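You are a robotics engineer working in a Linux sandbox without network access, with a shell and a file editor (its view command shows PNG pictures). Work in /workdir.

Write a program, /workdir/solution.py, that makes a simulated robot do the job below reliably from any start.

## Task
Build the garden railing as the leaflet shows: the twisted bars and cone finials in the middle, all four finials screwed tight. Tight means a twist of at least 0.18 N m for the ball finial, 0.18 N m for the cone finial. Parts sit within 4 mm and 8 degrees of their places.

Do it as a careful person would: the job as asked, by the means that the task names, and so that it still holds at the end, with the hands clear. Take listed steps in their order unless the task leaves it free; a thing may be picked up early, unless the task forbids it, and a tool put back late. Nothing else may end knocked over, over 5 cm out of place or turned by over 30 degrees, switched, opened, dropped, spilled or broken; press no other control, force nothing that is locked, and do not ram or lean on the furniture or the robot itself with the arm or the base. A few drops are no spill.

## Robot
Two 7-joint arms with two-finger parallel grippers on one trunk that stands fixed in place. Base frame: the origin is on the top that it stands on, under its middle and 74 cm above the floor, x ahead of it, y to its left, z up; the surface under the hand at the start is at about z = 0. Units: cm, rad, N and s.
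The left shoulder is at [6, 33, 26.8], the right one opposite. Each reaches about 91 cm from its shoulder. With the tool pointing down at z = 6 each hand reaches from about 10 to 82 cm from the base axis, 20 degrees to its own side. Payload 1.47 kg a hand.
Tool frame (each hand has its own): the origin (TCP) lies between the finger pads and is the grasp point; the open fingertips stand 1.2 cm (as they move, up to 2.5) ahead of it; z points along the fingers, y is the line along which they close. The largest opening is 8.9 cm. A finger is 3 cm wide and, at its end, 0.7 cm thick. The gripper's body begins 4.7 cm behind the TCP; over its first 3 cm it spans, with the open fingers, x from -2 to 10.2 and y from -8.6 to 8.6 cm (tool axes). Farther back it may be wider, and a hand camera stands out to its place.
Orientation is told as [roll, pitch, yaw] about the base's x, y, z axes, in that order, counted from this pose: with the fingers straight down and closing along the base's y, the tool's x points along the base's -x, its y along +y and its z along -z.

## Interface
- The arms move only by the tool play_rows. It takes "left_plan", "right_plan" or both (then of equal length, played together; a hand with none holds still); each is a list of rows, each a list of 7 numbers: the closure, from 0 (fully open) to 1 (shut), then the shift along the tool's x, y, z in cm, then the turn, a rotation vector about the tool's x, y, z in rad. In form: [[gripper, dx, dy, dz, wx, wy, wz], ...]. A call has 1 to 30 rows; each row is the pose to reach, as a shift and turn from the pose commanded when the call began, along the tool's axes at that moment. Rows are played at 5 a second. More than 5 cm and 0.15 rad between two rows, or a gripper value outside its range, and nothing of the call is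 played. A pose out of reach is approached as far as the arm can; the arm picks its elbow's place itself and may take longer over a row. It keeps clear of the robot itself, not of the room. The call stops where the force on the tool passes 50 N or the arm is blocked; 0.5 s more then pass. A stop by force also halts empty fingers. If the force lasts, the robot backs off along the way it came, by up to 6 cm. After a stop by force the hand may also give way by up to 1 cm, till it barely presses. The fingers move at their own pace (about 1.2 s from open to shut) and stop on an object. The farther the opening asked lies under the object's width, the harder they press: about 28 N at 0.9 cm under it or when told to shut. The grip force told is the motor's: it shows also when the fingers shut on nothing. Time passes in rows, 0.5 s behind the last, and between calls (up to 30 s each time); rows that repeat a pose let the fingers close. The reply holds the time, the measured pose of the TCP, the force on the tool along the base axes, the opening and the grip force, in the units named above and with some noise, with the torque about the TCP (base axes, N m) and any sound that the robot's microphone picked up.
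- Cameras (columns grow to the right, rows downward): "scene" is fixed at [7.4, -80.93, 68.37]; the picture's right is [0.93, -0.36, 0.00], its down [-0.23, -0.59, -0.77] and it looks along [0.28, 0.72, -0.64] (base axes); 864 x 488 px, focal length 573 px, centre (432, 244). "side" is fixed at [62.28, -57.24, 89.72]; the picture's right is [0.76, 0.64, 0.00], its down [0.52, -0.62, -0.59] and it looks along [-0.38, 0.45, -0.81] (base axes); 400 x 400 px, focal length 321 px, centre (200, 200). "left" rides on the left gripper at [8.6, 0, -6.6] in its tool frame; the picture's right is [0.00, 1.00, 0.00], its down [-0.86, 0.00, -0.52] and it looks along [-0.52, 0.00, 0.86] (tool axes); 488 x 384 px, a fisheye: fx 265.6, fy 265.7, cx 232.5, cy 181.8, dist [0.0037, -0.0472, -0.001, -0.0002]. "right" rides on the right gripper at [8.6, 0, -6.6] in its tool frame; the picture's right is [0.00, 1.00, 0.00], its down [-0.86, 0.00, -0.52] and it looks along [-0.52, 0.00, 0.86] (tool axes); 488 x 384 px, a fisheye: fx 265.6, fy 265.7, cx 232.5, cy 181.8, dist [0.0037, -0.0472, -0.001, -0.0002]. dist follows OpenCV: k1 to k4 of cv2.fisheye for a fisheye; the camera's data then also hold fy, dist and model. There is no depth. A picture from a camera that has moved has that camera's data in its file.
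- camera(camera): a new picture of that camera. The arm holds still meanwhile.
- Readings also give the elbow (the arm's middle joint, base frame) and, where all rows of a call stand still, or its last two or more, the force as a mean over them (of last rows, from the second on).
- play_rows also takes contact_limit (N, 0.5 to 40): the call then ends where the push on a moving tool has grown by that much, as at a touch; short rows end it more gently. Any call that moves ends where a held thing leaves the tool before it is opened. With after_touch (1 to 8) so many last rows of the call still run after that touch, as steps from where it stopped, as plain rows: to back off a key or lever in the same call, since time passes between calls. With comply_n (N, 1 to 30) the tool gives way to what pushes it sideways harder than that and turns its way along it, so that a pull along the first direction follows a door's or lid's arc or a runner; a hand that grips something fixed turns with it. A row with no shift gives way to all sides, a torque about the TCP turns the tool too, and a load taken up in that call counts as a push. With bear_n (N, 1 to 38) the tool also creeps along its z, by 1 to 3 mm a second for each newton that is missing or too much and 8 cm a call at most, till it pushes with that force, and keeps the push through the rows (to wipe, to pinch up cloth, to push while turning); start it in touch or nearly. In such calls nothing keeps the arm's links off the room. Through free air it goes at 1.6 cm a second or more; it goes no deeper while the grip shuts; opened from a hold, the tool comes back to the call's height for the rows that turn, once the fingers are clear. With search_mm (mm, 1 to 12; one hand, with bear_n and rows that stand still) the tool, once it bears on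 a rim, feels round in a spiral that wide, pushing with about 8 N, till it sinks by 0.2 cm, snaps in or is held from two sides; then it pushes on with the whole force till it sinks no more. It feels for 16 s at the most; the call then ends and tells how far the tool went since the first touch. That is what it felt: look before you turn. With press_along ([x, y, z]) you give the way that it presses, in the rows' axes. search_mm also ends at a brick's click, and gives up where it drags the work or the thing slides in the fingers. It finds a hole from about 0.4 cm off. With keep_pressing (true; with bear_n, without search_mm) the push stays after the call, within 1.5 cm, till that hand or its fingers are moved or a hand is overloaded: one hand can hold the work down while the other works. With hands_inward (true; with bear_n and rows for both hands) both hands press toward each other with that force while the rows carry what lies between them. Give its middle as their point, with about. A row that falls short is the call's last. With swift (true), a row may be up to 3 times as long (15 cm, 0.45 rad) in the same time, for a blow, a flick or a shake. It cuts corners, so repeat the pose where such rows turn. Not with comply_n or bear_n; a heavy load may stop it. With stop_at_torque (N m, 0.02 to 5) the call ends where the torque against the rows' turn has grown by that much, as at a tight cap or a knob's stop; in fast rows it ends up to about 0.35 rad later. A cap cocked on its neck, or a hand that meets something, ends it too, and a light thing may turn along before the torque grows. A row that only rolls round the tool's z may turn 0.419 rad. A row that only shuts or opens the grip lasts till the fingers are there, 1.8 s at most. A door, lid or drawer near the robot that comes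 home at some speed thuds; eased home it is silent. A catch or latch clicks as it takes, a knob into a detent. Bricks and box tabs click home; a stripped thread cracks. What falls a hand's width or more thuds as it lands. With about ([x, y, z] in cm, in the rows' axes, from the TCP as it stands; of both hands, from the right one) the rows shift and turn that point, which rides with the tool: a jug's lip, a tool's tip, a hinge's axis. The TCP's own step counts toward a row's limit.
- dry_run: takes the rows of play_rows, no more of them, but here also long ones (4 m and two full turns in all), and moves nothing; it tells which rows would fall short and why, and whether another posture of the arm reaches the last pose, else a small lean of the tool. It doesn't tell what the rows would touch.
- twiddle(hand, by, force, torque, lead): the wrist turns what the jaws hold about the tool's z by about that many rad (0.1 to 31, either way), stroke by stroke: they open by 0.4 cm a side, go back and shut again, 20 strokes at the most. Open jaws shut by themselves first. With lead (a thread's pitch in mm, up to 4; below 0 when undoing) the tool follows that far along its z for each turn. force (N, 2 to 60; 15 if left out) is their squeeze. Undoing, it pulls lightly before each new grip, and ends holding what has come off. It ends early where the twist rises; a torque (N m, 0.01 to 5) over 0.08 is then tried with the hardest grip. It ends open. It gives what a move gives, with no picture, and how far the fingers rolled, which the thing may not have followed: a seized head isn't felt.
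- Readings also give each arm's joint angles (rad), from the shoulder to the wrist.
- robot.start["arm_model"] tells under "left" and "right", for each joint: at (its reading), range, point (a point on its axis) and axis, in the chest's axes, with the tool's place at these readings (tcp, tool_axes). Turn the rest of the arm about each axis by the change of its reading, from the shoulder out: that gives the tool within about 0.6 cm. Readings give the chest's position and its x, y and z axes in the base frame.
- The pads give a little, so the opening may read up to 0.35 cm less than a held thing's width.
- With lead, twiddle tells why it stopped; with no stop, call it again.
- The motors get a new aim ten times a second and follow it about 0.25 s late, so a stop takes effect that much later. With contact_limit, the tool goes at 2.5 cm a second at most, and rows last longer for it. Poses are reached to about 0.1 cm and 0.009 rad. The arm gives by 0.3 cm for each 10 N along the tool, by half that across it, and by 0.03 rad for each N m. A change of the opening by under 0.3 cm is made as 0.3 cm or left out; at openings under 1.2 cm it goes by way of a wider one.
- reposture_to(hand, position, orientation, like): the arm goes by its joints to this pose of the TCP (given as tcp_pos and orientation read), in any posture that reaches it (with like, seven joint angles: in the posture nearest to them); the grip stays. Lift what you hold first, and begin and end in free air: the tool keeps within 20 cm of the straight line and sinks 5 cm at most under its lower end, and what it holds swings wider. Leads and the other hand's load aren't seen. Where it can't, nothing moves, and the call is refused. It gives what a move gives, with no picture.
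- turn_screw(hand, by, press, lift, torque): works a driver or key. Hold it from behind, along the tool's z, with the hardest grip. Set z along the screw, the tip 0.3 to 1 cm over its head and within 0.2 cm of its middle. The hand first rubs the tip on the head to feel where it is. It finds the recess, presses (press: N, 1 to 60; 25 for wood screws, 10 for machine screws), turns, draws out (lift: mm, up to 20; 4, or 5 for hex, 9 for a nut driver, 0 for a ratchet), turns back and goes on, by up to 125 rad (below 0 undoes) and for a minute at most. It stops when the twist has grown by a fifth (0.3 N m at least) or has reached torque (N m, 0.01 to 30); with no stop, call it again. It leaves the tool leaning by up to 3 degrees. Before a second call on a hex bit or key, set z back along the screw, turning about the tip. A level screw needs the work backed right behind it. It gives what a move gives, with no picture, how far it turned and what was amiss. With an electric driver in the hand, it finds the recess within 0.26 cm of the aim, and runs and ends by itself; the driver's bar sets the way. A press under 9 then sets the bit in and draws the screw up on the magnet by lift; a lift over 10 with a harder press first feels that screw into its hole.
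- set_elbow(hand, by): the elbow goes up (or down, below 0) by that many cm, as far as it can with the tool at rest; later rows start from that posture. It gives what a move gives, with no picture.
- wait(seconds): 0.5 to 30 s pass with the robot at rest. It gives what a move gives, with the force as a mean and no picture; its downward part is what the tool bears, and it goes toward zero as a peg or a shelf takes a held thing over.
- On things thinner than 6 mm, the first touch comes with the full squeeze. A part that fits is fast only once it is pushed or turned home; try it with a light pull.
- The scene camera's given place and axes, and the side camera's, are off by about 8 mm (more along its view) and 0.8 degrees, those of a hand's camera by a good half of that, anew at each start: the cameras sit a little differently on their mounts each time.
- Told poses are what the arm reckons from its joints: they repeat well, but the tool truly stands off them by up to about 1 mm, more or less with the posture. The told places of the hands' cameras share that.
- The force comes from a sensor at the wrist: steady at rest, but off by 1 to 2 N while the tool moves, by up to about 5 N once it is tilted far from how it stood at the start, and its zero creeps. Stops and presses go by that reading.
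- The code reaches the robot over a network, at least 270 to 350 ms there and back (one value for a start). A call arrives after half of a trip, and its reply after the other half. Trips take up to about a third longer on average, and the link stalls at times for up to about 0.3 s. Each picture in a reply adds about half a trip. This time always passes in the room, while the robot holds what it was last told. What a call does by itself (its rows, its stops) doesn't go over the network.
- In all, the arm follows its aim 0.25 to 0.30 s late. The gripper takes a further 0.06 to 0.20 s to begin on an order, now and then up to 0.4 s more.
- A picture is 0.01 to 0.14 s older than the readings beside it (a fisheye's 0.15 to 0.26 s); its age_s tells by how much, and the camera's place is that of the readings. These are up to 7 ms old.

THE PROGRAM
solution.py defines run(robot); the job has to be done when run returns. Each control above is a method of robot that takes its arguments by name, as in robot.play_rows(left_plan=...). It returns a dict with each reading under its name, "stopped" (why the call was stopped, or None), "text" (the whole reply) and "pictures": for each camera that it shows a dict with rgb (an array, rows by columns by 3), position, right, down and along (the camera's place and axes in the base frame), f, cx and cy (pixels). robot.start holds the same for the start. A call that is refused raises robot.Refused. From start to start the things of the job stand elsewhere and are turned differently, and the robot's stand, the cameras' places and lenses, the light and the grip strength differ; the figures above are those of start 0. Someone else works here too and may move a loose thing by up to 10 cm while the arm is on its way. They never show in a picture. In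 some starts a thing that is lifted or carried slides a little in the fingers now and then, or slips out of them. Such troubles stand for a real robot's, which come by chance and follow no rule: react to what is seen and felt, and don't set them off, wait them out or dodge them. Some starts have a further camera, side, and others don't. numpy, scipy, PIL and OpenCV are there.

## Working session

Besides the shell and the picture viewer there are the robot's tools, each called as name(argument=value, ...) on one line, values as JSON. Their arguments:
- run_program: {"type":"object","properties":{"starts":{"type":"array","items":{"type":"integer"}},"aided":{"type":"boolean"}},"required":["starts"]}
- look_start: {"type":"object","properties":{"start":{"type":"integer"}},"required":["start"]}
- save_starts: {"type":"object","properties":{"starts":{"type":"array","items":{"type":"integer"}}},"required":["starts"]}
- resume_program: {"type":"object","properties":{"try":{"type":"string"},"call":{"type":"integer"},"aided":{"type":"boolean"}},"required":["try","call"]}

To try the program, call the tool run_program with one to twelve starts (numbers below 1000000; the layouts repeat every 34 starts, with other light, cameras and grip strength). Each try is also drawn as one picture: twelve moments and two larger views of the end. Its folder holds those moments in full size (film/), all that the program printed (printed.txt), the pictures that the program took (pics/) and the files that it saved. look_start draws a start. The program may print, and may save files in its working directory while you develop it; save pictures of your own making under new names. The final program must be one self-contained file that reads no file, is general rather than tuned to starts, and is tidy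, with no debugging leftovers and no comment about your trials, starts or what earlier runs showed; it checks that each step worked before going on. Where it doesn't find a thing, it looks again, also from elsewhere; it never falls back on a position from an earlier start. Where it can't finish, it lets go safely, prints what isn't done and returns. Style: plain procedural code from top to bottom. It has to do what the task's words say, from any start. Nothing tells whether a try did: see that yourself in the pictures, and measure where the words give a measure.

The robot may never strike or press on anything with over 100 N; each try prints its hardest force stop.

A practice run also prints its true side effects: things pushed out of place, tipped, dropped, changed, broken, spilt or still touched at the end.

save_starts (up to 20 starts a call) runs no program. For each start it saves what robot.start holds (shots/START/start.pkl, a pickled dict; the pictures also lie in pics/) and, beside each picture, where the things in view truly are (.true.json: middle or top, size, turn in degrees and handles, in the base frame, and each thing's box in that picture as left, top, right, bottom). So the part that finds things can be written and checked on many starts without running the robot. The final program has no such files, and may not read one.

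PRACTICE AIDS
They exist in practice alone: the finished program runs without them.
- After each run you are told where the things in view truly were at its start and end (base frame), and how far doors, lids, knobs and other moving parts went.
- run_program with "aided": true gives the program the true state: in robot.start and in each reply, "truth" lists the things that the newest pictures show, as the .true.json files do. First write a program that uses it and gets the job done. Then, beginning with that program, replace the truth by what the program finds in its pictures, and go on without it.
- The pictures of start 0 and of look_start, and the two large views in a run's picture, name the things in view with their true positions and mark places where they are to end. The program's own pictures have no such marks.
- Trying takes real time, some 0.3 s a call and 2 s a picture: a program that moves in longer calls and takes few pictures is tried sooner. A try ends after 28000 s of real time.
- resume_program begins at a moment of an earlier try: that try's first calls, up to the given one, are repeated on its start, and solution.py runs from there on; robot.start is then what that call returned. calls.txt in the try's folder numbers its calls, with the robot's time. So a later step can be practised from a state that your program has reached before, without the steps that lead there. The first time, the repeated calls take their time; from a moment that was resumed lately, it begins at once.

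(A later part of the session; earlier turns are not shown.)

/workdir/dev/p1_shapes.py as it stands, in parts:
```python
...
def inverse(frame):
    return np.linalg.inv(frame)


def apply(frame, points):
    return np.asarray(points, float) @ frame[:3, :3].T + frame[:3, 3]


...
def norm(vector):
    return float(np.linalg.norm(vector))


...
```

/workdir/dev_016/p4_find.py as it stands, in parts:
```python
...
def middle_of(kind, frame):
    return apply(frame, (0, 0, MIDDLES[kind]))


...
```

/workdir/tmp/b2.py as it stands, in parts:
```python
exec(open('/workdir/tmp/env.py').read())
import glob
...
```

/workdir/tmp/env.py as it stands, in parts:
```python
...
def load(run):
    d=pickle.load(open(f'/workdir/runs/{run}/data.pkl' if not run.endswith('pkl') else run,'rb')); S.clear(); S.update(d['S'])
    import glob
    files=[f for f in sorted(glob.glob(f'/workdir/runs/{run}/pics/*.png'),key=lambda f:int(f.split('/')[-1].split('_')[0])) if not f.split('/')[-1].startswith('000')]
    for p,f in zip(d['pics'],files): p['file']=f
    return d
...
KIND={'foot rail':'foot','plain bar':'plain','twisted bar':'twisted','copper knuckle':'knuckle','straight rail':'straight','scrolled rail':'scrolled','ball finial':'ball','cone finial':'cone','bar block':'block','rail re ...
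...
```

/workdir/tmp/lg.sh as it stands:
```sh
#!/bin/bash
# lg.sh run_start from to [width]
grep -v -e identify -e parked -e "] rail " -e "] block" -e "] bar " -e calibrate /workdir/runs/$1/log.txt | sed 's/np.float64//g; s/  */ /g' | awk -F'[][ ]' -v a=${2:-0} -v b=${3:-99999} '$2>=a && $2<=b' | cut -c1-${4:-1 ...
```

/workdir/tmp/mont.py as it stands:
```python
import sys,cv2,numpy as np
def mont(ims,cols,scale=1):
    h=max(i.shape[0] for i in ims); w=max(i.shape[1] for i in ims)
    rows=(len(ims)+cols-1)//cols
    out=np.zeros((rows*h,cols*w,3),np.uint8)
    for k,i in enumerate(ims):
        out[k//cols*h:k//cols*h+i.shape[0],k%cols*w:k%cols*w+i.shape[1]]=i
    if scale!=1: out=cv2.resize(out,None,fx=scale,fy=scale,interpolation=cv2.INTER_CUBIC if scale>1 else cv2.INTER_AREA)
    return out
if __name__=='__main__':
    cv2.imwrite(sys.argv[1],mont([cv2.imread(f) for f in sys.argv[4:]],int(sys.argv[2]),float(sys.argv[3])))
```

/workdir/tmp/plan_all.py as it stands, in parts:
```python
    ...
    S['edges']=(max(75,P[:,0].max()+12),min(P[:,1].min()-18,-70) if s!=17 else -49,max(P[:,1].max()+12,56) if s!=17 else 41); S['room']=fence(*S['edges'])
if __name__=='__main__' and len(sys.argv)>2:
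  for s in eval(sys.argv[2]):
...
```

run_program(starts=[204,205,206,207,208,209,210,211,212,215], aided=true)

```text
start 204: the program ran to its end; ended at 275 s after 130 calls; force stops 0; side effects: none; picture: runs/017_start204/film.png
truly, at the start (base frame, cm): foot rail middle [28.2, 1.2, 2.3], turned -176.0 degrees; plain bar middle [41.8, 36.2, 10.3], turned -91.0 degrees; copper knuckle middle [11.6, -16.2, 1.5], turned 59.0 degrees; twisted bar middle [41.9, 41.2, 10.3], turned -91.0 degrees; copper knuckle middle [22.9, -14.6, 1.5], turned 48.0 degrees; twisted bar middle [41.7, 31.2, 10.3], turned -91.0 degrees; copper knuckle middle [25.4, -43.0, 1.5], turned -121.0 degrees; plain bar middle [41.6, 26.2, 10.3], turned -91.0 degrees; copper knuckle middle [17.1, -10.9, 1.5], turned 127.0 degrees; straight rail middle [38.4, -28.4, 1.6], turned -91.0 degrees; scrolled rail middle [50.2, -27.6, 1.6], turned 77.0 degrees; ball finial middle [41.1, 14.2, 1.2], turned 62.0 degrees; cone finial middle [32.8, 38.0, 1.2], turned -18.0 degrees; cone finial middle [16.7, 23.8, 1.2], turned 96.0 degrees; ball finial middle [26.9, 43.5, 1.2], turned -36.0 degrees; bar block middle [41.8, 33.7, 2.0], turned -91.0 degrees
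truly, at the end (base frame, cm): foot rail middle [28.2, 1.2, 2.3], turned -176.0 degrees; plain bar middle [41.8, 36.2, 10.3], turned -91.0 degrees; copper knuckle middle [11.6, -16.2, 1.5], turned 59.0 degrees; twisted bar middle [27.5, -5.5, 2.2], turned -86.0 degrees; copper knuckle middle [22.9, -14.6, 1.5], turned 48.0 degrees; twisted bar middle [24.2, 0.9, 10.7], turned -85.0 degrees; copper knuckle middle [25.4, -43.0, 1.5], turned -121.0 degrees; plain bar middle [41.6, 26.2, 10.3], turned -91.0 degrees; copper knuckle middle [17.1, -10.9, 1.5], turned 127.0 degrees; straight rail middle [38.4, -28.4, 1.6], turned -91.0 degrees; scrolled rail middle [50.2, -27.6, 1.6], turned 77.0 degrees; ball finial middle [41.1, 14.2, 1.2], turned 62.0 degrees; cone finial middle [32.8, 38.0, 1.2], turned -18.0 degrees; cone finial middle [16.7, 23.8, 1.2], turned 96.0 degrees; ball finial middle [26.9, 43.5, 1.2], turned -36.0 degrees
the part has left the fingers; looking again
Stopped: neither hand can bring a twisted bar to its place. Not done: twisted bar, plain bar, plain bar, straight rail, knuckle, knuckle, knuckle, knuckle, scrolled rail, cone finial, cone finial, ball finial, ball finial.
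real time 255 cpu 36 MB 220

start 205: the program ran to its end; ended at 1055 s after 563 calls; force stops 0; side effects: gr knuckle was dropped, not set down; gr finial was dropped, not set down; gr knuckle was dropped, not set down; gr top rail was dropped, not set down; picture: runs/017_start205/film.png
truly, at the start (base frame, cm): foot rail middle [27.6, -2.4, 2.3], turned 165.0 degrees; plain bar middle [44.4, 28.5, 10.3], turned -125.0 degrees; copper knuckle middle [30.1, -47.5, 1.5], turned 139.0 degrees; twisted bar middle [47.3, 32.7, 10.3], turned -125.0 degrees; copper knuckle middle [23.8, -21.0, 1.5], turned -26.0 degrees; twisted bar middle [41.6, 24.4, 10.3], turned -125.0 degrees; copper knuckle middle [22.1, -35.3, 1.5], turned -33.0 degrees; plain bar middle [38.7, 20.3, 10.3], turned -125.0 degrees; copper knuckle middle [8.8, -17.1, 1.5], turned 156.0 degrees; straight rail middle [39.1, -35.0, 1.6], turned -97.0 degrees; scrolled rail middle [48.0, -45.6, 1.6], turned 96.0 degrees; ball finial middle [16.1, 14.7, 1.2], turned 28.0 degrees; cone finial middle [18.9, 33.3, 1.2], turned 23.0 degrees; cone finial middle [27.2, 13.6, 1.2], turned -164.0 degrees; ball finial middle [24.7, 27.9, 2.0], turned -68.0 degrees; bar block middle [43.0, 26.5, 2.0], turned -125.0 degrees
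truly, at the end (base frame, cm): foot rail middle [27.6, -2.4, 2.3], turned 165.0 degrees; plain bar middle [16.0, 0.7, 10.7], turned -105.0 degrees; copper knuckle middle [36.3, -8.6, 1.5], turned -178.0 degrees; twisted bar middle [31.5, -3.4, 10.7], turned -105.0 degrees; copper knuckle middle [16.1, -2.5, 1.7], turned -43.0 degrees; twisted bar middle [23.8, -1.4, 10.7], turned -105.0 degrees; copper knuckle middle [30.0, -2.4, 17.0], turned 76.0 degrees; plain bar middle [39.2, -5.5, 10.7], turned -105.0 degrees; copper knuckle middle [8.6, -16.8, 1.5], turned 162.0 degrees; straight rail middle [27.6, -2.3, 15.1], turned -15.0 degrees; scrolled rail middle [49.2, -32.9, 2.4], turned 123.0 degrees; ball finial middle [11.7, 26.6, 1.2], turned 166.0 degrees; cone finial middle [32.7, 43.3, 1.2], turned 174.0 degrees; cone finial middle [37.6, 13.0, 1.2], turned -95.0 degrees; ball finial middle [35.4, 12.7, 1.8], turned 119.0 degrees
The railing is built and all four finials are tight.
real time 836 cpu 81 MB 220

start 206: the program ran to its end; ended at 490 s after 259 calls; force stops 0; side effects: gr bar was dropped, not set down; gr mid rail was dropped, not set down; gr bar was dropped, not set down; gr bar was dropped, not set down; gr bar was dropped, not set down; picture: runs/017_start206/film.png
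truly, at the start (base frame, cm): foot rail middle [28.2, -7.7, 2.3], turned -89.0 degrees; plain bar middle [44.4, 19.4, 10.3], turned -93.0 degrees; copper knuckle middle [41.6, -17.6, 1.5], turned -9.0 degrees; twisted bar middle [44.7, 24.4, 10.3], turned -93.0 degrees; copper knuckle middle [33.1, -38.1, 1.5], turned -131.0 degrees; twisted bar middle [44.1, 14.5, 10.3], turned -93.0 degrees; copper knuckle middle [40.3, -55.7, 1.5], turned 53.0 degrees; plain bar middle [43.8, 9.5, 10.3], turned -93.0 degrees; copper knuckle middle [12.3, -1.9, 1.5], turned -8.0 degrees; straight rail middle [42.9, -37.2, 1.6], turned -71.0 degrees; scrolled rail middle [18.2, -52.3, 1.6], turned 88.0 degrees; ball finial middle [12.2, 17.8, 1.2], turned 169.0 degrees; cone finial middle [17.3, 33.4, 2.8], turned -129.0 degrees; cone finial middle [27.4, 15.5, 1.2], turned 103.0 degrees; ball finial middle [15.2, 25.4, 2.0], turned -56.0 degrees; bar block middle [44.3, 16.9, 2.0], turned -93.0 degrees
truly, at the end (base frame, cm): foot rail middle [28.2, -7.7, 2.3], turned -89.0 degrees; plain bar middle [31.5, 9.6, 9.5], turned -70.0 degrees; copper knuckle middle [41.6, -17.6, 1.5], turned -9.0 degrees; twisted bar middle [16.2, -8.5, 0.9], turned -152.0 degrees; copper knuckle middle [33.1, -38.1, 1.5], turned -131.0 degrees; twisted bar middle [37.3, -12.6, 1.8], turned -141.0 degrees; copper knuckle middle [40.3, -55.7, 1.5], turned 53.0 degrees; plain bar middle [25.8, -22.7, 10.5], turned 1.0 degrees; copper knuckle middle [12.3, -1.9, 1.5], turned -8.0 degrees; straight rail middle [23.5, -5.6, 1.6], turned -91.0 degrees; scrolled rail middle [24.3, -55.2, 1.2], turned 95.0 degrees; ball finial middle [12.2, 17.8, 1.2], turned 169.0 degrees; cone finial middle [17.3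, 33.4, 2.8], turned -129.0 degrees; cone finial middle [27.4, 15.5, 1.2], turned 103.0 degrees; ball finial middle [15.2, 25.4, 2.0], turned -56.0 degrees
The railing is built and all four finials are tight.
real time 405 cpu 28 MB 221

start 207: the program ran to its end; ended at 1056 s after 570 calls; force stops 0; side effects: gr mid rail was dropped, not set down; gr finial was dropped, not set down; gr top rail was dropped, not set down; gr finial was dropped, not set down; gr knuckle was dropped, not set down; gr knuckle was dropped, not set down; picture: runs/017_start207/film.png
truly, at the start (base frame, cm): foot rail middle [22.9, -8.4, 2.3], turned -176.0 degrees; plain bar middle [44.4, 22.8, 10.3], turned -96.0 degrees; copper knuckle middle [29.5, -27.9, 1.5], turned 22.0 degrees; twisted bar middle [45.0, 27.7, 10.3], turned -96.0 degrees; copper knuckle middle [15.7, -36.9, 1.5], turned 173.0 degrees; twisted bar middle [43.9, 17.8, 10.3], turned -96.0 degrees; copper knuckle middle [32.5, -40.5, 1.5], turned 175.0 degrees; plain bar middle [43.4, 12.8, 10.3], turned -96.0 degrees; copper knuckle middle [21.2, -34.3, 1.5], turned -8.0 degrees; straight rail middle [38.5, -41.8, 1.6], turned -91.0 degrees; scrolled rail middle [44.9, -42.0, 2.8], turned -91.0 degrees; ball finial middle [21.8, 13.1, 1.2], turned 54.0 degrees; cone finial middle [33.3, 35.4, 1.2], turned 114.0 degrees; cone finial middle [12.0, 7.1, 2.8], turned -95.0 degrees; ball finial middle [20.8, 23.0, 1.2], turned 146.0 degrees; bar block middle [44.2, 20.3, 2.0], turned -96.0 degrees
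truly, at the end (base frame, cm): foot rail middle [22.9, -8.4, 2.3], turned -176.0 degrees; plain bar middle [34.9, -7.5, 10.7], turned -176.0 degrees; copper knuckle middle [15.8, 7.5, 1.4], turned -112.0 degrees; twisted bar middle [18.9, -8.7, 10.7], turned 94.0 degrees; copper knuckle middle [44.8, -12.0, 1.5], turned 22.0 degrees; twisted bar middle [26.9, -8.1, 10.7], turned -86.0 degrees; copper knuckle middle [30.0, -10.9, 1.5], turned 111.0 degrees; plain bar middle [10.9, -9.3, 10.7], turned 94.0 degrees; copper knuckle middle [8.6, -12.8, 2.3], turned 103.0 degrees; straight rail middle [35.7, -25.0, 1.1], turned -73.0 degrees; scrolled rail middle [37.8, -16.5, 3.6], turned -49.0 degrees; ball finial middle [18.7, 0.7, 1.2], turned 92.0 degrees; cone finial middle [34.3, 41.2, 1.2], turned -99.0 degrees; cone finial middle [34.0, -1.8, 1.3], turned -79.0 degrees; ball finial middle [20.3, 22.0, 2.0], turned 145.0 degrees
The railing is built and all four finials are tight.
real time 821 cpu 57 MB 217

start 208: the program ran to its end; ended at 1123 s after 558 calls; force stops 0; side effects: gr top rail was dropped, not set down; gr knuckle was dropped, not set down; gr knuckle was dropped, not set down; gr finial was dropped, not set down; gr knuckle was dropped, not set down; picture: runs/017_start208/film.png
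truly, at the start (base frame, cm): foot rail middle [23.5, -12.0, 2.3], turned -90.0 degrees; plain bar middle [42.3, 9.9, 10.3], turned -86.0 degrees; copper knuckle middle [9.9, -2.0, 1.5], turned 33.0 degrees; twisted bar middle [42.0, 14.9, 10.3], turned -86.0 degrees; copper knuckle middle [39.1, -11.0, 1.5], turned 74.0 degrees; twisted bar middle [42.7, 4.9, 10.3], turned -86.0 degrees; copper knuckle middle [29.5, -45.3, 1.5], turned -29.0 degrees; plain bar middle [43.0, -0.1, 10.3], turned -86.0 degrees; copper knuckle middle [24.3, -56.0, 1.5], turned 136.0 degrees; straight rail middle [36.8, -36.5, 1.6], turned -80.0 degrees; scrolled rail middle [43.1, -35.4, 2.8], turned -80.0 degrees; ball finial middle [21.2, 12.9, 1.2], turned 137.0 degrees; cone finial middle [22.8, 33.1, 1.2], turned -140.0 degrees; cone finial middle [29.5, 11.5, 1.2], turned 67.0 degrees; ball finial middle [23.6, 22.1, 2.0], turned -77.0 degrees; railing leaflet middle [60.4, -8.8, 13.3], turned -89.0 degrees
truly, at the end (base frame, cm): foot rail middle [23.5, -12.0, 2.3], turned -90.0 degrees; plain bar middle [23.5, -24.0, 10.7], turned -180.0 degrees; copper knuckle middle [20.0, -5.2, 1.5], turned -26.0 degrees; twisted bar middle [23.5, -16.0, 10.7], turned -180.0 degrees; copper knuckle middle [23.5, -19.3, 17.0], turned 84.0 degrees; twisted bar middle [23.5, -8.0, 10.7], turned -180.0 degrees; copper knuckle middle [33.9, -34.5, 1.5], turned -32.0 degrees; plain bar middle [23.5, 0.0, 10.7], turned 180.0 degrees; copper knuckle middle [32.2, -19.7, 1.5], turned 121.0 degrees; straight rail middle [23.5, -12.0, 15.1], turned 90.0 degrees; scrolled rail middle [26.6, -15.5, 2.2], turned -91.0 degrees; ball finial middle [14.0, 16.7, 1.2], turned 169.0 degrees; cone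 finial middle [57.8, 30.2, 1.2], turned -164.0 degrees; cone finial middle [52.1, 35.3, 1.2], turned -33.0 degrees; ball finial middle [23.5, -44.3, 1.2], turned -170.0 degrees
The railing is built and all four finials are tight.
real time 827 cpu 66 MB 216

start 209: the program ran to its end; ended at 489 s after 255 calls; force stops 0; side effects: gr top rail was dropped, not set down; gr bar was dropped, not set down; gr bar was dropped, not set down; gr bar was dropped, not set down; picture: runs/017_start209/film.png
truly, at the start (base frame, cm): foot rail middle [28.5, -7.0, 2.3], turned -90.0 degrees; plain bar middle [38.2, 24.8, 10.3], turned -77.0 degrees; copper knuckle middle [43.3, -6.5, 1.5], turned -146.0 degrees; twisted bar middle [37.0, 29.7, 10.3], turned -77.0 degrees; copper knuckle middle [17.0, -10.7, 1.5], turned 176.0 degrees; twisted bar middle [39.3, 20.0, 10.3], turned -77.0 degrees; copper knuckle middle [17.7, -44.5, 1.5], turned -172.0 degrees; plain bar middle [40.5, 15.1, 10.3], turned -77.0 degrees; copper knuckle middle [8.4, -23.1, 1.5], turned -121.0 degrees; straight rail middle [43.7, -27.6, 1.6], turned -79.0 degrees; scrolled rail middle [52.5, -12.5, 1.6], turned 91.0 degrees; ball finial middle [11.0, 17.4, 1.2], turned 167.0 degrees; cone finial middle [33.1, 37.4, 1.2], turned 76.0 degrees; cone finial middle [22.3, 13.9, 1.2], turned 118.0 degrees; ball finial middle [17.2, 25.6, 2.0], turned -127.0 degrees; bar block middle [38.8, 22.4, 2.0], turned -77.0 degrees
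truly, at the end (base frame, cm): foot rail middle [28.5, -7.0, 2.3], turned -90.0 degrees; plain bar middle [38.3, 24.9, 10.3], turned -77.0 degrees; copper knuckle middle [43.3, -6.5, 1.5], turned -146.0 degrees; twisted bar middle [34.6, 2.6, 0.7], turned -26.0 degrees; copper knuckle middle [17.0, -10.7, 1.5], turned 176.0 degrees; twisted bar middle [35.3, -23.4, 0.7], turned 162.0 degrees; copper knuckle middle [17.7, -44.5, 1.5], turned -172.0 degrees; plain bar middle [35.9, -28.2, 0.6], turned 162.0 degrees; copper knuckle middle [8.4, -23.1, 1.5], turned -121.0 degrees; straight rail middle [42.6, -22.4, 1.6], turned -90.0 degrees; scrolled rail middle [23.8, -4.0, 1.8], turned 84.0 degrees; ball finial middle [11.0, 17.4, 1.2], turned 167.0 degrees; cone finial middle [33.1, 37.4, 1.2], turned 76.0 degrees; cone finial middle [22.3, 13.9, 1.2], turned 118.0 degrees; ball finial middle [17.2, 25.6, 2.0], turned -127.0 degrees
The railing is built and all four finials are tight.
real time 409 cpu 31 MB 221

start 210: the program ran to its end; ended at 1149 s after 573 calls; force stops 0; side effects: gr finial was dropped, not set down; gr knuckle was dropped, not set down; gr knuckle was dropped, not set down; gr knuckle was dropped, not set down; gr knuckle was dropped, not set down; gr finial was dropped, not set down; picture: runs/017_start210/film.png
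truly, at the start (base frame, cm): foot rail middle [28.5, -17.0, 2.3], turned -90.0 degrees; plain bar middle [42.0, 3.5, 10.3], turned -81.0 degrees; copper knuckle middle [14.2, -15.6, 1.5], turned 166.0 degrees; twisted bar middle [41.3, 8.4, 10.3], turned -81.0 degrees; copper knuckle middle [15.9, -51.8, 1.5], turned -156.0 degrees; twisted bar middle [42.8, -1.5, 10.3], turned -81.0 degrees; copper knuckle middle [33.8, -38.3, 1.5], turned -55.0 degrees; plain bar middle [43.6, -6.4, 10.3], turned -81.0 degrees; copper knuckle middle [16.5, -38.8, 1.5], turned 83.0 degrees; straight rail middle [39.5, -42.1, 1.6], turned -86.0 degrees; scrolled rail middle [48.3, -31.2, 2.0], turned 97.0 degrees; ball finial middle [28.4, 11.2, 2.0], turned -79.0 degrees; cone finial middle [13.2, 23.4, 1.2], turned -26.0 degrees; cone finial middle [14.0, 0.6, 1.2], turned -5.0 degrees; ball finial middle [25.4, 5.6, 1.2], turned 148.0 degrees; railing leaflet middle [65.0, -11.3, 13.3], turned -93.0 degrees
truly, at the end (base frame, cm): foot rail middle [28.5, -17.0, 2.3], turned -90.0 degrees; plain bar middle [28.5, -13.0, 10.7], turned 0.0 degrees; copper knuckle middle [24.2, -2.6, 2.5], turned 113.0 degrees; twisted bar middle [28.5, -21.0, 10.7], turned 180.0 degrees; copper knuckle middle [43.2, -18.3, 1.4], turned 38.0 degrees; twisted bar middle [28.5, -29.0, 10.7], turned 180.0 degrees; copper knuckle middle [-3.6, -16.0, 1.4], turned -34.0 degrees; plain bar middle [28.5, -5.0, 10.7], turned 1.0 degrees; copper knuckle middle [15.1, -62.8, 1.4], turned 91.0 degrees; straight rail middle [34.1, -63.1, 0.4], turned -65.0 degrees; scrolled rail middle [39.3, -57.0, 2.1], turned 24.0 degrees; ball finial middle [37.9, -21.6, 1.2], turned 139.0 degrees; cone finial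 middle [22.8, 18.1, 1.3], turned -69.0 degrees; cone finial middle [25.0, 2.5, 1.2], turned 26.0 degrees; ball finial middle [22.6, 6.4, 1.2], turned 101.0 degrees
The railing is built and all four finials are tight.
real time 870 cpu 79 MB 211

start 211: the program ran to its end; ended at 1184 s after 595 calls; force stops 0; side effects: gr knuckle was dropped, not set down; gr finial was dropped, not set down; gr top rail was dropped, not set down; gr finial was dropped, not set down; gr knuckle was dropped, not set down; gr finial was dropped, not set down; picture: runs/017_start211/film.png
truly, at the start (base frame, cm): foot rail middle [22.7, -27.0, 2.3], turned 86.0 degrees; plain bar middle [43.8, 17.9, 10.3], turned -123.0 degrees; copper knuckle middle [37.3, -23.4, 1.5], turned 30.0 degrees; twisted bar middle [46.6, 22.1, 10.3], turned -123.0 degrees; copper knuckle middle [44.4, -25.5, 1.5], turned -136.0 degrees; twisted bar middle [41.1, 13.8, 10.3], turned -123.0 degrees; copper knuckle middle [31.8, -50.1, 1.5], turned 99.0 degrees; plain bar middle [38.3, 9.6, 10.3], turned -123.0 degrees; copper knuckle middle [10.0, -62.6, 1.5], turned -103.0 degrees; straight rail middle [40.1, -47.8, 1.6], turned -92.0 degrees; scrolled rail middle [46.5, -48.1, 2.8], turned -92.0 degrees; ball finial middle [14.8, 9.2, 2.0], turned -57.0 degrees; cone finial middle [16.3, 27.2, 1.2], turned -147.0 degrees; cone finial middle [24.3, 1.9, 1.2], turned -59.0 degrees; ball finial middle [24.2, 9.1, 2.0], turned -80.0 degrees; railing leaflet middle [66.3, -19.6, 13.3], turned -89.0 degrees
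truly, at the end (base frame, cm): foot rail middle [22.7, -27.0, 2.3], turned 86.0 degrees; plain bar middle [21.9, -38.9, 10.7], turned 176.0 degrees; copper knuckle middle [19.0, -32.3, 1.3], turned -156.0 degrees; twisted bar middle [23.0, -23.0, 10.7], turned -4.0 degrees; copper knuckle middle [33.8, -41.0, 1.5], turned -83.0 degrees; twisted bar middle [22.4, -31.0, 10.7], turned -4.0 degrees; copper knuckle middle [32.2, -27.0, 1.3], turned 100.0 degrees; plain bar middle [23.5, -15.0, 10.7], turned -94.0 degrees; copper knuckle middle [24.9, -37.9, 1.3], turned 77.0 degrees; straight rail middle [22.8, -27.0, 15.1], turned 86.0 degrees; scrolled rail middle [46.3, -31.2, 2.3], turned -91.0 degrees; ball finial middle [18.1, 11.7, 1.2], turned -161.0 degrees; cone finial middle [16.7, 26.5, 1.3], turned -145.0 degrees; cone finial middle [38.5, -0.1, 1.2], turned 69.0 degrees; ball finial middle [15.4, -34.2, 1.2], turned -7.0 degrees
the part has left the fingers; looking again
The railing is built and all four finials are tight.
real time 885 cpu 104 MB 203

start 212: the program ran to its end; ended at 481 s after 255 calls; force stops 0; side effects: gr bar was dropped, not set down; gr mid rail was dropped, not set down; gr bar was dropped, not set down; gr bar was dropped, not set down; gr bar was dropped, not set down; picture: runs/017_start212/film.png
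truly, at the start (base frame, cm): foot rail middle [24.5, -1.0, 2.3], turned 4.0 degrees; plain bar middle [34.7, 27.2, 10.3], turned -66.0 degrees; copper knuckle middle [50.9, -16.1, 1.5], turned -141.0 degrees; twisted bar middle [32.6, 31.7, 10.3], turned -66.0 degrees; copper knuckle middle [5.7, -20.0, 1.5], turned -32.0 degrees; twisted bar middle [36.7, 22.6, 10.3], turned -66.0 degrees; copper knuckle middle [17.6, -60.1, 1.5], turned 127.0 degrees; plain bar middle [38.8, 18.1, 10.3], turned -66.0 degrees; copper knuckle middle [14.0, -17.8, 1.5], turned 62.0 degrees; straight rail middle [31.9, -37.5, 1.6], turned -108.0 degrees; scrolled rail middle [42.4, -27.3, 2.5], turned 75.0 degrees; ball finial middle [18.7, 21.7, 2.0], turned -76.0 degrees; cone finial middle [18.6, 30.7, 2.8], turned -85.0 degrees; cone finial middle [22.4, 15.2, 1.2], turned -100.0 degrees; ball finial middle [13.3, 24.9, 2.0], turned -92.0 degrees; rail rest middle [34.9, -38.5, 0.6], turned -108.0 degrees
truly, at the end (base frame, cm): foot rail middle [24.5, -1.0, 2.3], turned 4.0 degrees; plain bar middle [29.9, -15.5, 0.6], turned 145.0 degrees; copper knuckle middle [50.9, -16.1, 1.5], turned -141.0 degrees; twisted bar middle [24.6, -5.7, 2.6], turned -168.0 degrees; copper knuckle middle [5.7, -20.0, 1.5], turned -32.0 degrees; twisted bar middle [23.0, 11.1, 0.7], turned -71.0 degrees; copper knuckle middle [17.6, -60.1, 1.5], turned 127.0 degrees; plain bar middle [16.1, 0.2, 3.2], turned 94.0 degrees; copper knuckle middle [14.0, -17.8, 1.5], turned 62.0 degrees; straight rail middle [35.6, -29.6, 1.6], turned -112.0 degrees; scrolled rail middle [40.8, -24.3, 2.4], turned 81.0 degrees; ball finial middle [18.7, 21.7, 2.0], turned -76.0 degrees; cone finial middle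 [18.6, 30.7, 2.8], turned -85.0 degrees; cone finial middle [22.4, 15.2, 1.2], turned -100.0 degrees; ball finial middle [13.3, 24.9, 2.0], turned -92.0 degrees
The railing is built and all four finials are tight.
real time 390 cpu 28 MB 221

start 215: the program ran to its end; ended at 503 s after 259 calls; force stops 0; side effects: gr mid rail was dropped, not set down; gr bar was dropped, not set down; gr bar was dropped, not set down; gr bar was dropped, not set down; gr bar was dropped, not set down; picture: runs/017_start215/film.png
truly, at the start (base frame, cm): foot rail middle [27.8, -15.7, 2.3], turned -12.0 degrees; plain bar middle [34.5, 11.2, 10.3], turned -60.0 degrees; copper knuckle middle [2.7, -43.0, 1.5], turned 5.0 degrees; twisted bar middle [32.0, 15.5, 10.3], turned -60.0 degrees; copper knuckle middle [29.4, -33.0, 1.5], turned 67.0 degrees; twisted bar middle [37.0, 6.8, 10.3], turned -60.0 degrees; copper knuckle middle [58.1, -46.3, 1.5], turned 80.0 degrees; plain bar middle [39.6, 2.5, 10.3], turned -60.0 degrees; copper knuckle middle [19.5, -57.2, 1.5], turned -44.0 degrees; straight rail middle [38.6, -42.3, 1.6], turned -91.0 degrees; scrolled rail middle [28.0, -66.5, 1.6], turned 87.0 degrees; ball finial middle [16.6, 5.0, 2.0], turned -81.0 degrees; cone finial middle [16.4, 23.2, 1.2], turned 93.0 degrees; cone finial middle [14.9, -1.2, 1.2], turned 73.0 degrees; ball finial middle [12.7, 11.5, 1.2], turned 122.0 degrees; bar block middle [35.8, 9.0, 2.0], turned -60.0 degrees
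truly, at the end (base frame, cm): foot rail middle [27.8, -15.7, 2.3], turned -12.0 degrees; plain bar middle [15.4, -5.0, 9.5], turned 98.0 degrees; copper knuckle middle [2.7, -43.0, 1.5], turned 5.0 degrees; twisted bar middle [31.2, -10.7, 2.4], turned -26.0 degrees; copper knuckle middle [29.4, -33.0, 1.5], turned 67.0 degrees; twisted bar middle [37.1, 6.8, 10.3], turned -59.0 degrees; copper knuckle middle [58.1, -46.3, 1.5], turned 80.0 degrees; plain bar middle [49.6, -33.8, 0.6], turned 40.0 degrees; copper knuckle middle [19.5, -57.2, 1.5], turned -44.0 degrees; straight rail middle [37.7, -24.1, 1.3], turned 10.0 degrees; scrolled rail middle [28.3, -66.6, 1.6], turned 88.0 degrees; ball finial middle [16.6, 5.0, 2.0], turned -81.0 degrees; cone finial middle [16.4, 23.2, 1.2], turned 93.0 degrees; cone finial middle [14.9, -1.2, 1.2], turned 73.0 degrees; ball finial middle [12.7, 11.5, 1.2], turned 122.0 degrees
The railing is built and all four finials are tight.
real time 419 cpu 28 MB 221
```

```bash
cd /workdir; for r in runs/017_start*; do echo -n "$r: "; grep -E "^\[[0-9]+ p[0-9]+\] (PLAN (tw|pl|str)|in -?[0-9]|hop|grip|gauge|down|bad)" $r/log.txt | awk '{ if ($3=="PLAN") {printf " | %s ", substr($4,1,2); n++} else if (n>5) {} else if ($3=="in") {printf "in%s ", $4} else if ($3=="grip") {printf "g%s ", $NF} else if ($3=="gauge") {printf "~%s ", $4} else if ($3=="down") {printf "d%s ", $4} else if ($3=="bad") {printf "BAD "} else {printf "."} }' | cut -c1-260; done; tmp/lg.sh 017_start204 100 275 150 | head -60
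```

```text
runs/017_start204:  | tw g1.2  | tw g1.2 ~0.27 in-0.81 d0.01 
runs/017_start205:  | tw g1.19 ~0.02 in-0.79 d0.01  | tw g1.19 ~0.02 in-0.83 d-0.02  | pl g1.19 ~1.21 in-0.79 d-0.02  | pl g1.19 ~0.05 in-0.05 .d1.75 d0.04  | st g2.4 in-0.78 d0.04 g2.59 g2.65 g2.65 g2.65 g2.4 g2.59 g2.67 g2.65 g2.67 
runs/017_start206: g1.2 g1.2 g1.2 g1.2 g2.41 g2.41 
runs/017_start207:  | tw g1.19 ~-0.01 in-0.82 d0.03  | tw g1.19 ~-0.02 in-0.86 d0.01  | pl g1.19 ~0.0 in-0.74 d-0.00  | pl g1.19 ~0.02 in-0.77 d-0.01 g2.41 g2.63 g2.59 g2.59 g2.59 g2.41 g2.66 g2.66 g2.66 g2.63 
runs/017_start208:  | tw g1.2 ~0.02 in-0.77 d0.01  | tw g1.2 ~-0.01 in-0.79 d0.02  | pl g1.2 ~-0.03 in-0.78 d0.01  | pl g1.2 ~0.01 in-0.76 d-0.01  | st g2.4 in-0.82 d-0.02 g2.55 g2.55 g2.64 g2.64 g2.4 g2.67 g2.67 g2.61 g2.64 
runs/017_start209: g1.2 g1.2 g1.2 g1.2 g2.4 g2.4 
runs/017_start210:  | tw g1.19 ~0.05 in-0.04 .d-0.02  | tw g1.19 ~0.13 in-0.76 d0.02  | pl g1.19 ~0.01 in-0.88 d0.01  | pl g1.19 ~0.02 in-0.78 d-0.01 g2.48 g2.63 g2.56 g2.59 g2.59 g2.38 g2.59 g2.66 g2.59 
runs/017_start211:  | tw g1.2 ~-0.03 in-0.79 d0.02  | tw g1.2 ~0.15 in-0.81 d-0.02  | pl g1.2 ~0.16 in-0.83 d-0.02  | pl g1.2 ~0.16 in-0.80 d0.85 d-0.01  | st g2.4  | st 
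runs/017_start212: g1.2 g1.2 g1.2 g1.2 g2.39 g2.39 
runs/017_start215: g1.2 g1.2 g1.2 g1.2 g2.41 g2.41 
[111 p22] twist [-0.349 0.061 -0.084 0.179]
[111 p22] PLAN twisted -4.0 left 7.2 0 False [41.951 41.143 0.8 ]
[124 p23] refit twisted [0.104 0.131 0. ] 0.02 0.79 1
[128 p23] TRUE twisted bar [41.9, 41.2, 10.3] [0.8, 19.8] -91.0 0
[133 p23] grip [41.81, 41.19, 15.46] [0.017, 0.011, -1.59] F [0.1, 0.1, 0.1] gap 1.2
[141 p23] MOVE [27.01, 6.44, 44.1] [-0.005, 0.003, 2.131] F [-1.1, -1.0, 0.3] gap 0.0 heard: thud stopped (left hand): the held thing left the tool; t
[141 p23] no route
[141 p23] ASTRAY the part has left the fingers
[178 p31] railing [ 0.027 -0.007] 0.9
[178 p31] lying bar [46.5 36.5] 0.9 twisted 0.49 0.46
[178 p31] lying bar [34. 73.5] 0.9 twisted 0.45 0.5
[178 p31] lying bar [53.5 73.5] 0.9 twisted 0.51 0.44
[178 p31] lying bar [27.5 -6.5] 2.0 twisted 0.74 0.58
[178 p31] stock lea[66. 3. 0.] foo[28.3 1.2 0. ] res[ 38.5 -28.5 0. ] blo[41.9 34.5 0. ] pla[41.7 26.2 0.8] twi[41.9 31.2 0.8] pla[41.9 36.3 0.8] str[
[178 p31] PLAN twisted -4.0 left 6.6 0 False [41.855 31.219 0.8 ]
[198 p32] refit twisted [ 0.014 -0.039 -0. ] 0.0 0.87 1
[202 p32] TRUE twisted bar [41.7, 31.2, 10.3] [0.8, 19.8] -91.0 0
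[207 p32] grip [41.79, 31.14, 15.52] [-0.003, 0.003, 1.559] F [-0.1, -0.1, -0.1] gap 1.2
[225 p34] held twisted 0 0 [ 0.001 -0.007 0. -0.001 -0.012 -0. ] 0.9
[225 p34] held twisted 0 0.05 [ 0.009 -0.015 0. -0.001 -0.024 -0. ] 0.67
[225 p34] held twisted 0 -0.05 [-0.014 -0.007 0. -0.001 0.036 -0. ] 0.9
[225 p34] held twisted 0 0.12 [ 0. -0.011 -0. -0.001 -0. -0. ] 0.24
[225 p34] held twisted 0 -0.12 [-0.035 -0.007 0. -0.001 0.104 -0. ] 0.9
[225 p34] held twisted 0 0.2 [-0. -0.003 -0. -0. 0. -0. ] 0.07
[225 p34] held twisted 0 -0.2 [-0.061 -0.007 0. -0.001 0.182 0. ] 0.9
[225 p34] railing [-0.008 -0.047] 0.92
[235 p34] over [-0.025 0.011]
[236 p34] MOVE [25.15, 0.88, 19.59] [0.002, 0.014, 1.646] F [0.1, -0.1, -0.5] gap 1.2
[236 p34] gauge 0.27 [ 0.1 -0.1 -0.5]
[248 p36] held twisted 0 0 [-0.002 -0.017 0. -0.001 0.002 -0. ] 0.86
[248 p36] held twisted 0 0.05 [ 0.013 -0.017 0. -0.001 -0.047 -0. ] 0.86
[248 p36] held twisted 0 -0.05 [-0.017 -0.017 0. -0.001 0.051 -0. ] 0.86
[248 p36] held twisted 0 0.12 [ 0.016 -0.024 -0. -0.002 -0.042 -0. ] 0.56
[248 p36] held twisted 0 -0.12 [-0.039 -0.017 0. -0.001 0.118 -0. ] 0.86
[248 p36] held twisted 0 0.2 [-0. -0.006 -0. -0.001 0. 0. ] 0.12
[248 p36] held twisted 0 -0.2 [-0.065 -0.017 -0. -0.001 0.196 0. ] 0.86
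[248 p36] railing [-0.007 -0.015] 0.87
[257 p36] over [-0.023 0.008]
[257 p36] TRUE twisted bar [27.5, -5.5, 2.2] [-0.4, 4.8] -86.0 101
[261 p36] in -0.81 [24.21, 0.88, 18.78] [0.002, 0.014, 1.654] F [-0.2, -0.2, -2.0] gap 1.2
[265 p36] down 0.01 [24.24, 0.84, 16.2] [0.002, 0.014, 1.654] F [-0.1, 0.0, -1.9] gap 1.2
[271 p37] railing [0.012 0.066] 0.98
[271 p37] check twisted [((-0.1), 0.66), ((0.37), 0.45), ((1.38), 0.35), ((1.76), 0.38), ((2.27), 0.19), ((3.13), 0.17)]
[271 p37] TRUE twisted bar [27.5, -5.5, 2.2] [-0.4, 4.8] -86.0 101
```

```bash
cd /workdir; cat > tmp/cases.py <<'E'
exec(open('/workdir/tmp/env.py').read())
import glob
def all_cases(pat='017'):
    for run in sorted(x.split('/')[-2] for x in glob.glob(f'/workdir/runs/{pat}_*/data.pkl')):
        d=load(run); prev=[]
        for n,c in enumerate(d['S'].get('cases',[])):
            if 'last' not in c: continue
            T=[]
            for p in d['pics'][c['first']:c['last']]:
                for t in p['truth'] or []:
                    if not any(u['name']==t['name'] and norm(np.array(u['centre'])-t['centre'])<1 for u in T): T.append(t)
            known=[middle_of(t['kind'],t['pose']) for t in c['things'] if t['pose'] is not None and t['kind']==c['kind']]
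            new=[t for t in T if KIND[t['name']]==c['kind'] and all(norm(np.array(t['centre'])-k)>2.2 for k in known) and all(norm(np.array(t['centre'])-u['centre'])>1 for u in prev if u['name']==t['name'])]
            yield run,n,d,c,T,new,list(prev)
            prev+=new
if __name__=='__main__' and len(sys.argv)>1 and sys.argv[1]=='list':
  last=None
  for run,n,d,c,T,new,prev in all_cases():
    F=[t for t in c['things'] if t['kind']=='foot'][0]['pose']
    if run!=last: print('\n'+run[-3:],end=': '); last=run
    print(f"{n}{c['kind'][:3]}",' '.join(f"{apply(inverse(F),t['centre']).round(0)[:2].astype(int)}z{t['centre'][2]}t{t['tilt']}".replace(' ',',') for t in new) or 'UNSEEN',end='; ')
E
python3 tmp/cases.py list
```

```text
205: 0knu [-10,,,4]z1.5t0; 1knu [11,,3]z1.7t34; 2knu [-2,-1]z17.0t0; 3knu [15,19]z1.5t0; 4scr [-29,,24]z2.4t4; 5con [,,7,-45]z1.2t101; 6con [,-6,-17]z1.2t101; 7bal [,-4,-17]z1.8t140; 8bal [,23,-24]z1.2t87; 
206: 0twi [0,2]z9.5t0; 1twi [-1,12]z0.7t90 [-5,-9]z1.8t83; 2pla [-15,,,3]z10.5t0; 3pla [17,-4]z9.5t0; 4str [2,5]z1.6t178; 5scr [-47,,,5]z1.2t90; 
207: 0str [,18,-19]z1.9t172; 1knu [,8,-3]z1.5t180; 2knu [-7,16]z1.4t110; 3knu [-15,,-3]z2.3t109; 4knu [22,-5]z1.5t180; 5scr [14,-9]z3.6t56; 6con [11,,6]z1.3t86; 7con [15,49]z1.2t101; 8bal [-4,,9]z1.2t87; 9bal [,0,31]z2.0t0; 
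208: 0knu [-7,,0]z17.0t0; 1knu [-8,-9]z1.5t0; 2knu [-23,-10]z1.5t0; 3knu [7,4]z1.5t180; 4scr [-4,-3]z2.2t2; 5con [,42,-34]z1.2t101; 6con [,47,-29]z1.2t101; 7bal [-32,,,0]z1.2t87; 8bal [29,10]z1.2t87; 
209: 0twi [10,-6]z0.7t90; 1twi [-11,,-3]z3.1t107; 2pla [-20,,-9]z1.7t98; 3pla [,32,-10]z10.3t0; 4str [-15,-14]z1.6t0; 5scr [3,5]z1.8t90; 
210: 0str [-46,,-5]z0.4t180; 1knu [,1,32]z1.4t70; 2knu [15,,4]z2.5t0; 3knu [,-1,-15]z1.3t71; 4knu [-46,,14]z1.4t70; 5scr [-40,-11]z2.1t2; 6con [35,,6]z1.3t86; 7con [20,,3]z1.2t101; 8bal [-4,-9]z1.2t87 [24,,6]z1.2t87; 9bal UNSEEN; 
211: 0knu [-13,-12]z1.5t0; 1knu [-6,,3]z1.3t109; 2knu [,,0,-13]z1.5t0; 3knu [-11,,-3]z1.3t71; 4scr [,-3,-24]z2.3t3; 5con [,28,-14]z1.2t101; 6con [53,,9]z1.3t86; 7bal [-8,,7]z1.2t87; 8bal [38,,7]z1.2t87; 
212: 0twi [,0,-4]z2.6t104; 1twi [-1,12]z0.7t90; 2pla [-8,,2]z3.2t74; 3pla [,,4,-15]z0.6t90; 4str [,10,-29]z1.5t5; 5scr [,15,-24]z2.4t3; 
215: 0twi [-2,-6]z2.4t79; 1twi [,-4,-24]z10.3t0; 2pla [-16,,11]z2.4t79; 3pla [14,-8]z9.5t0; 4str [-11,,,6]z1.3t4; 5scr [-11,,50]z1.6t0; 
```

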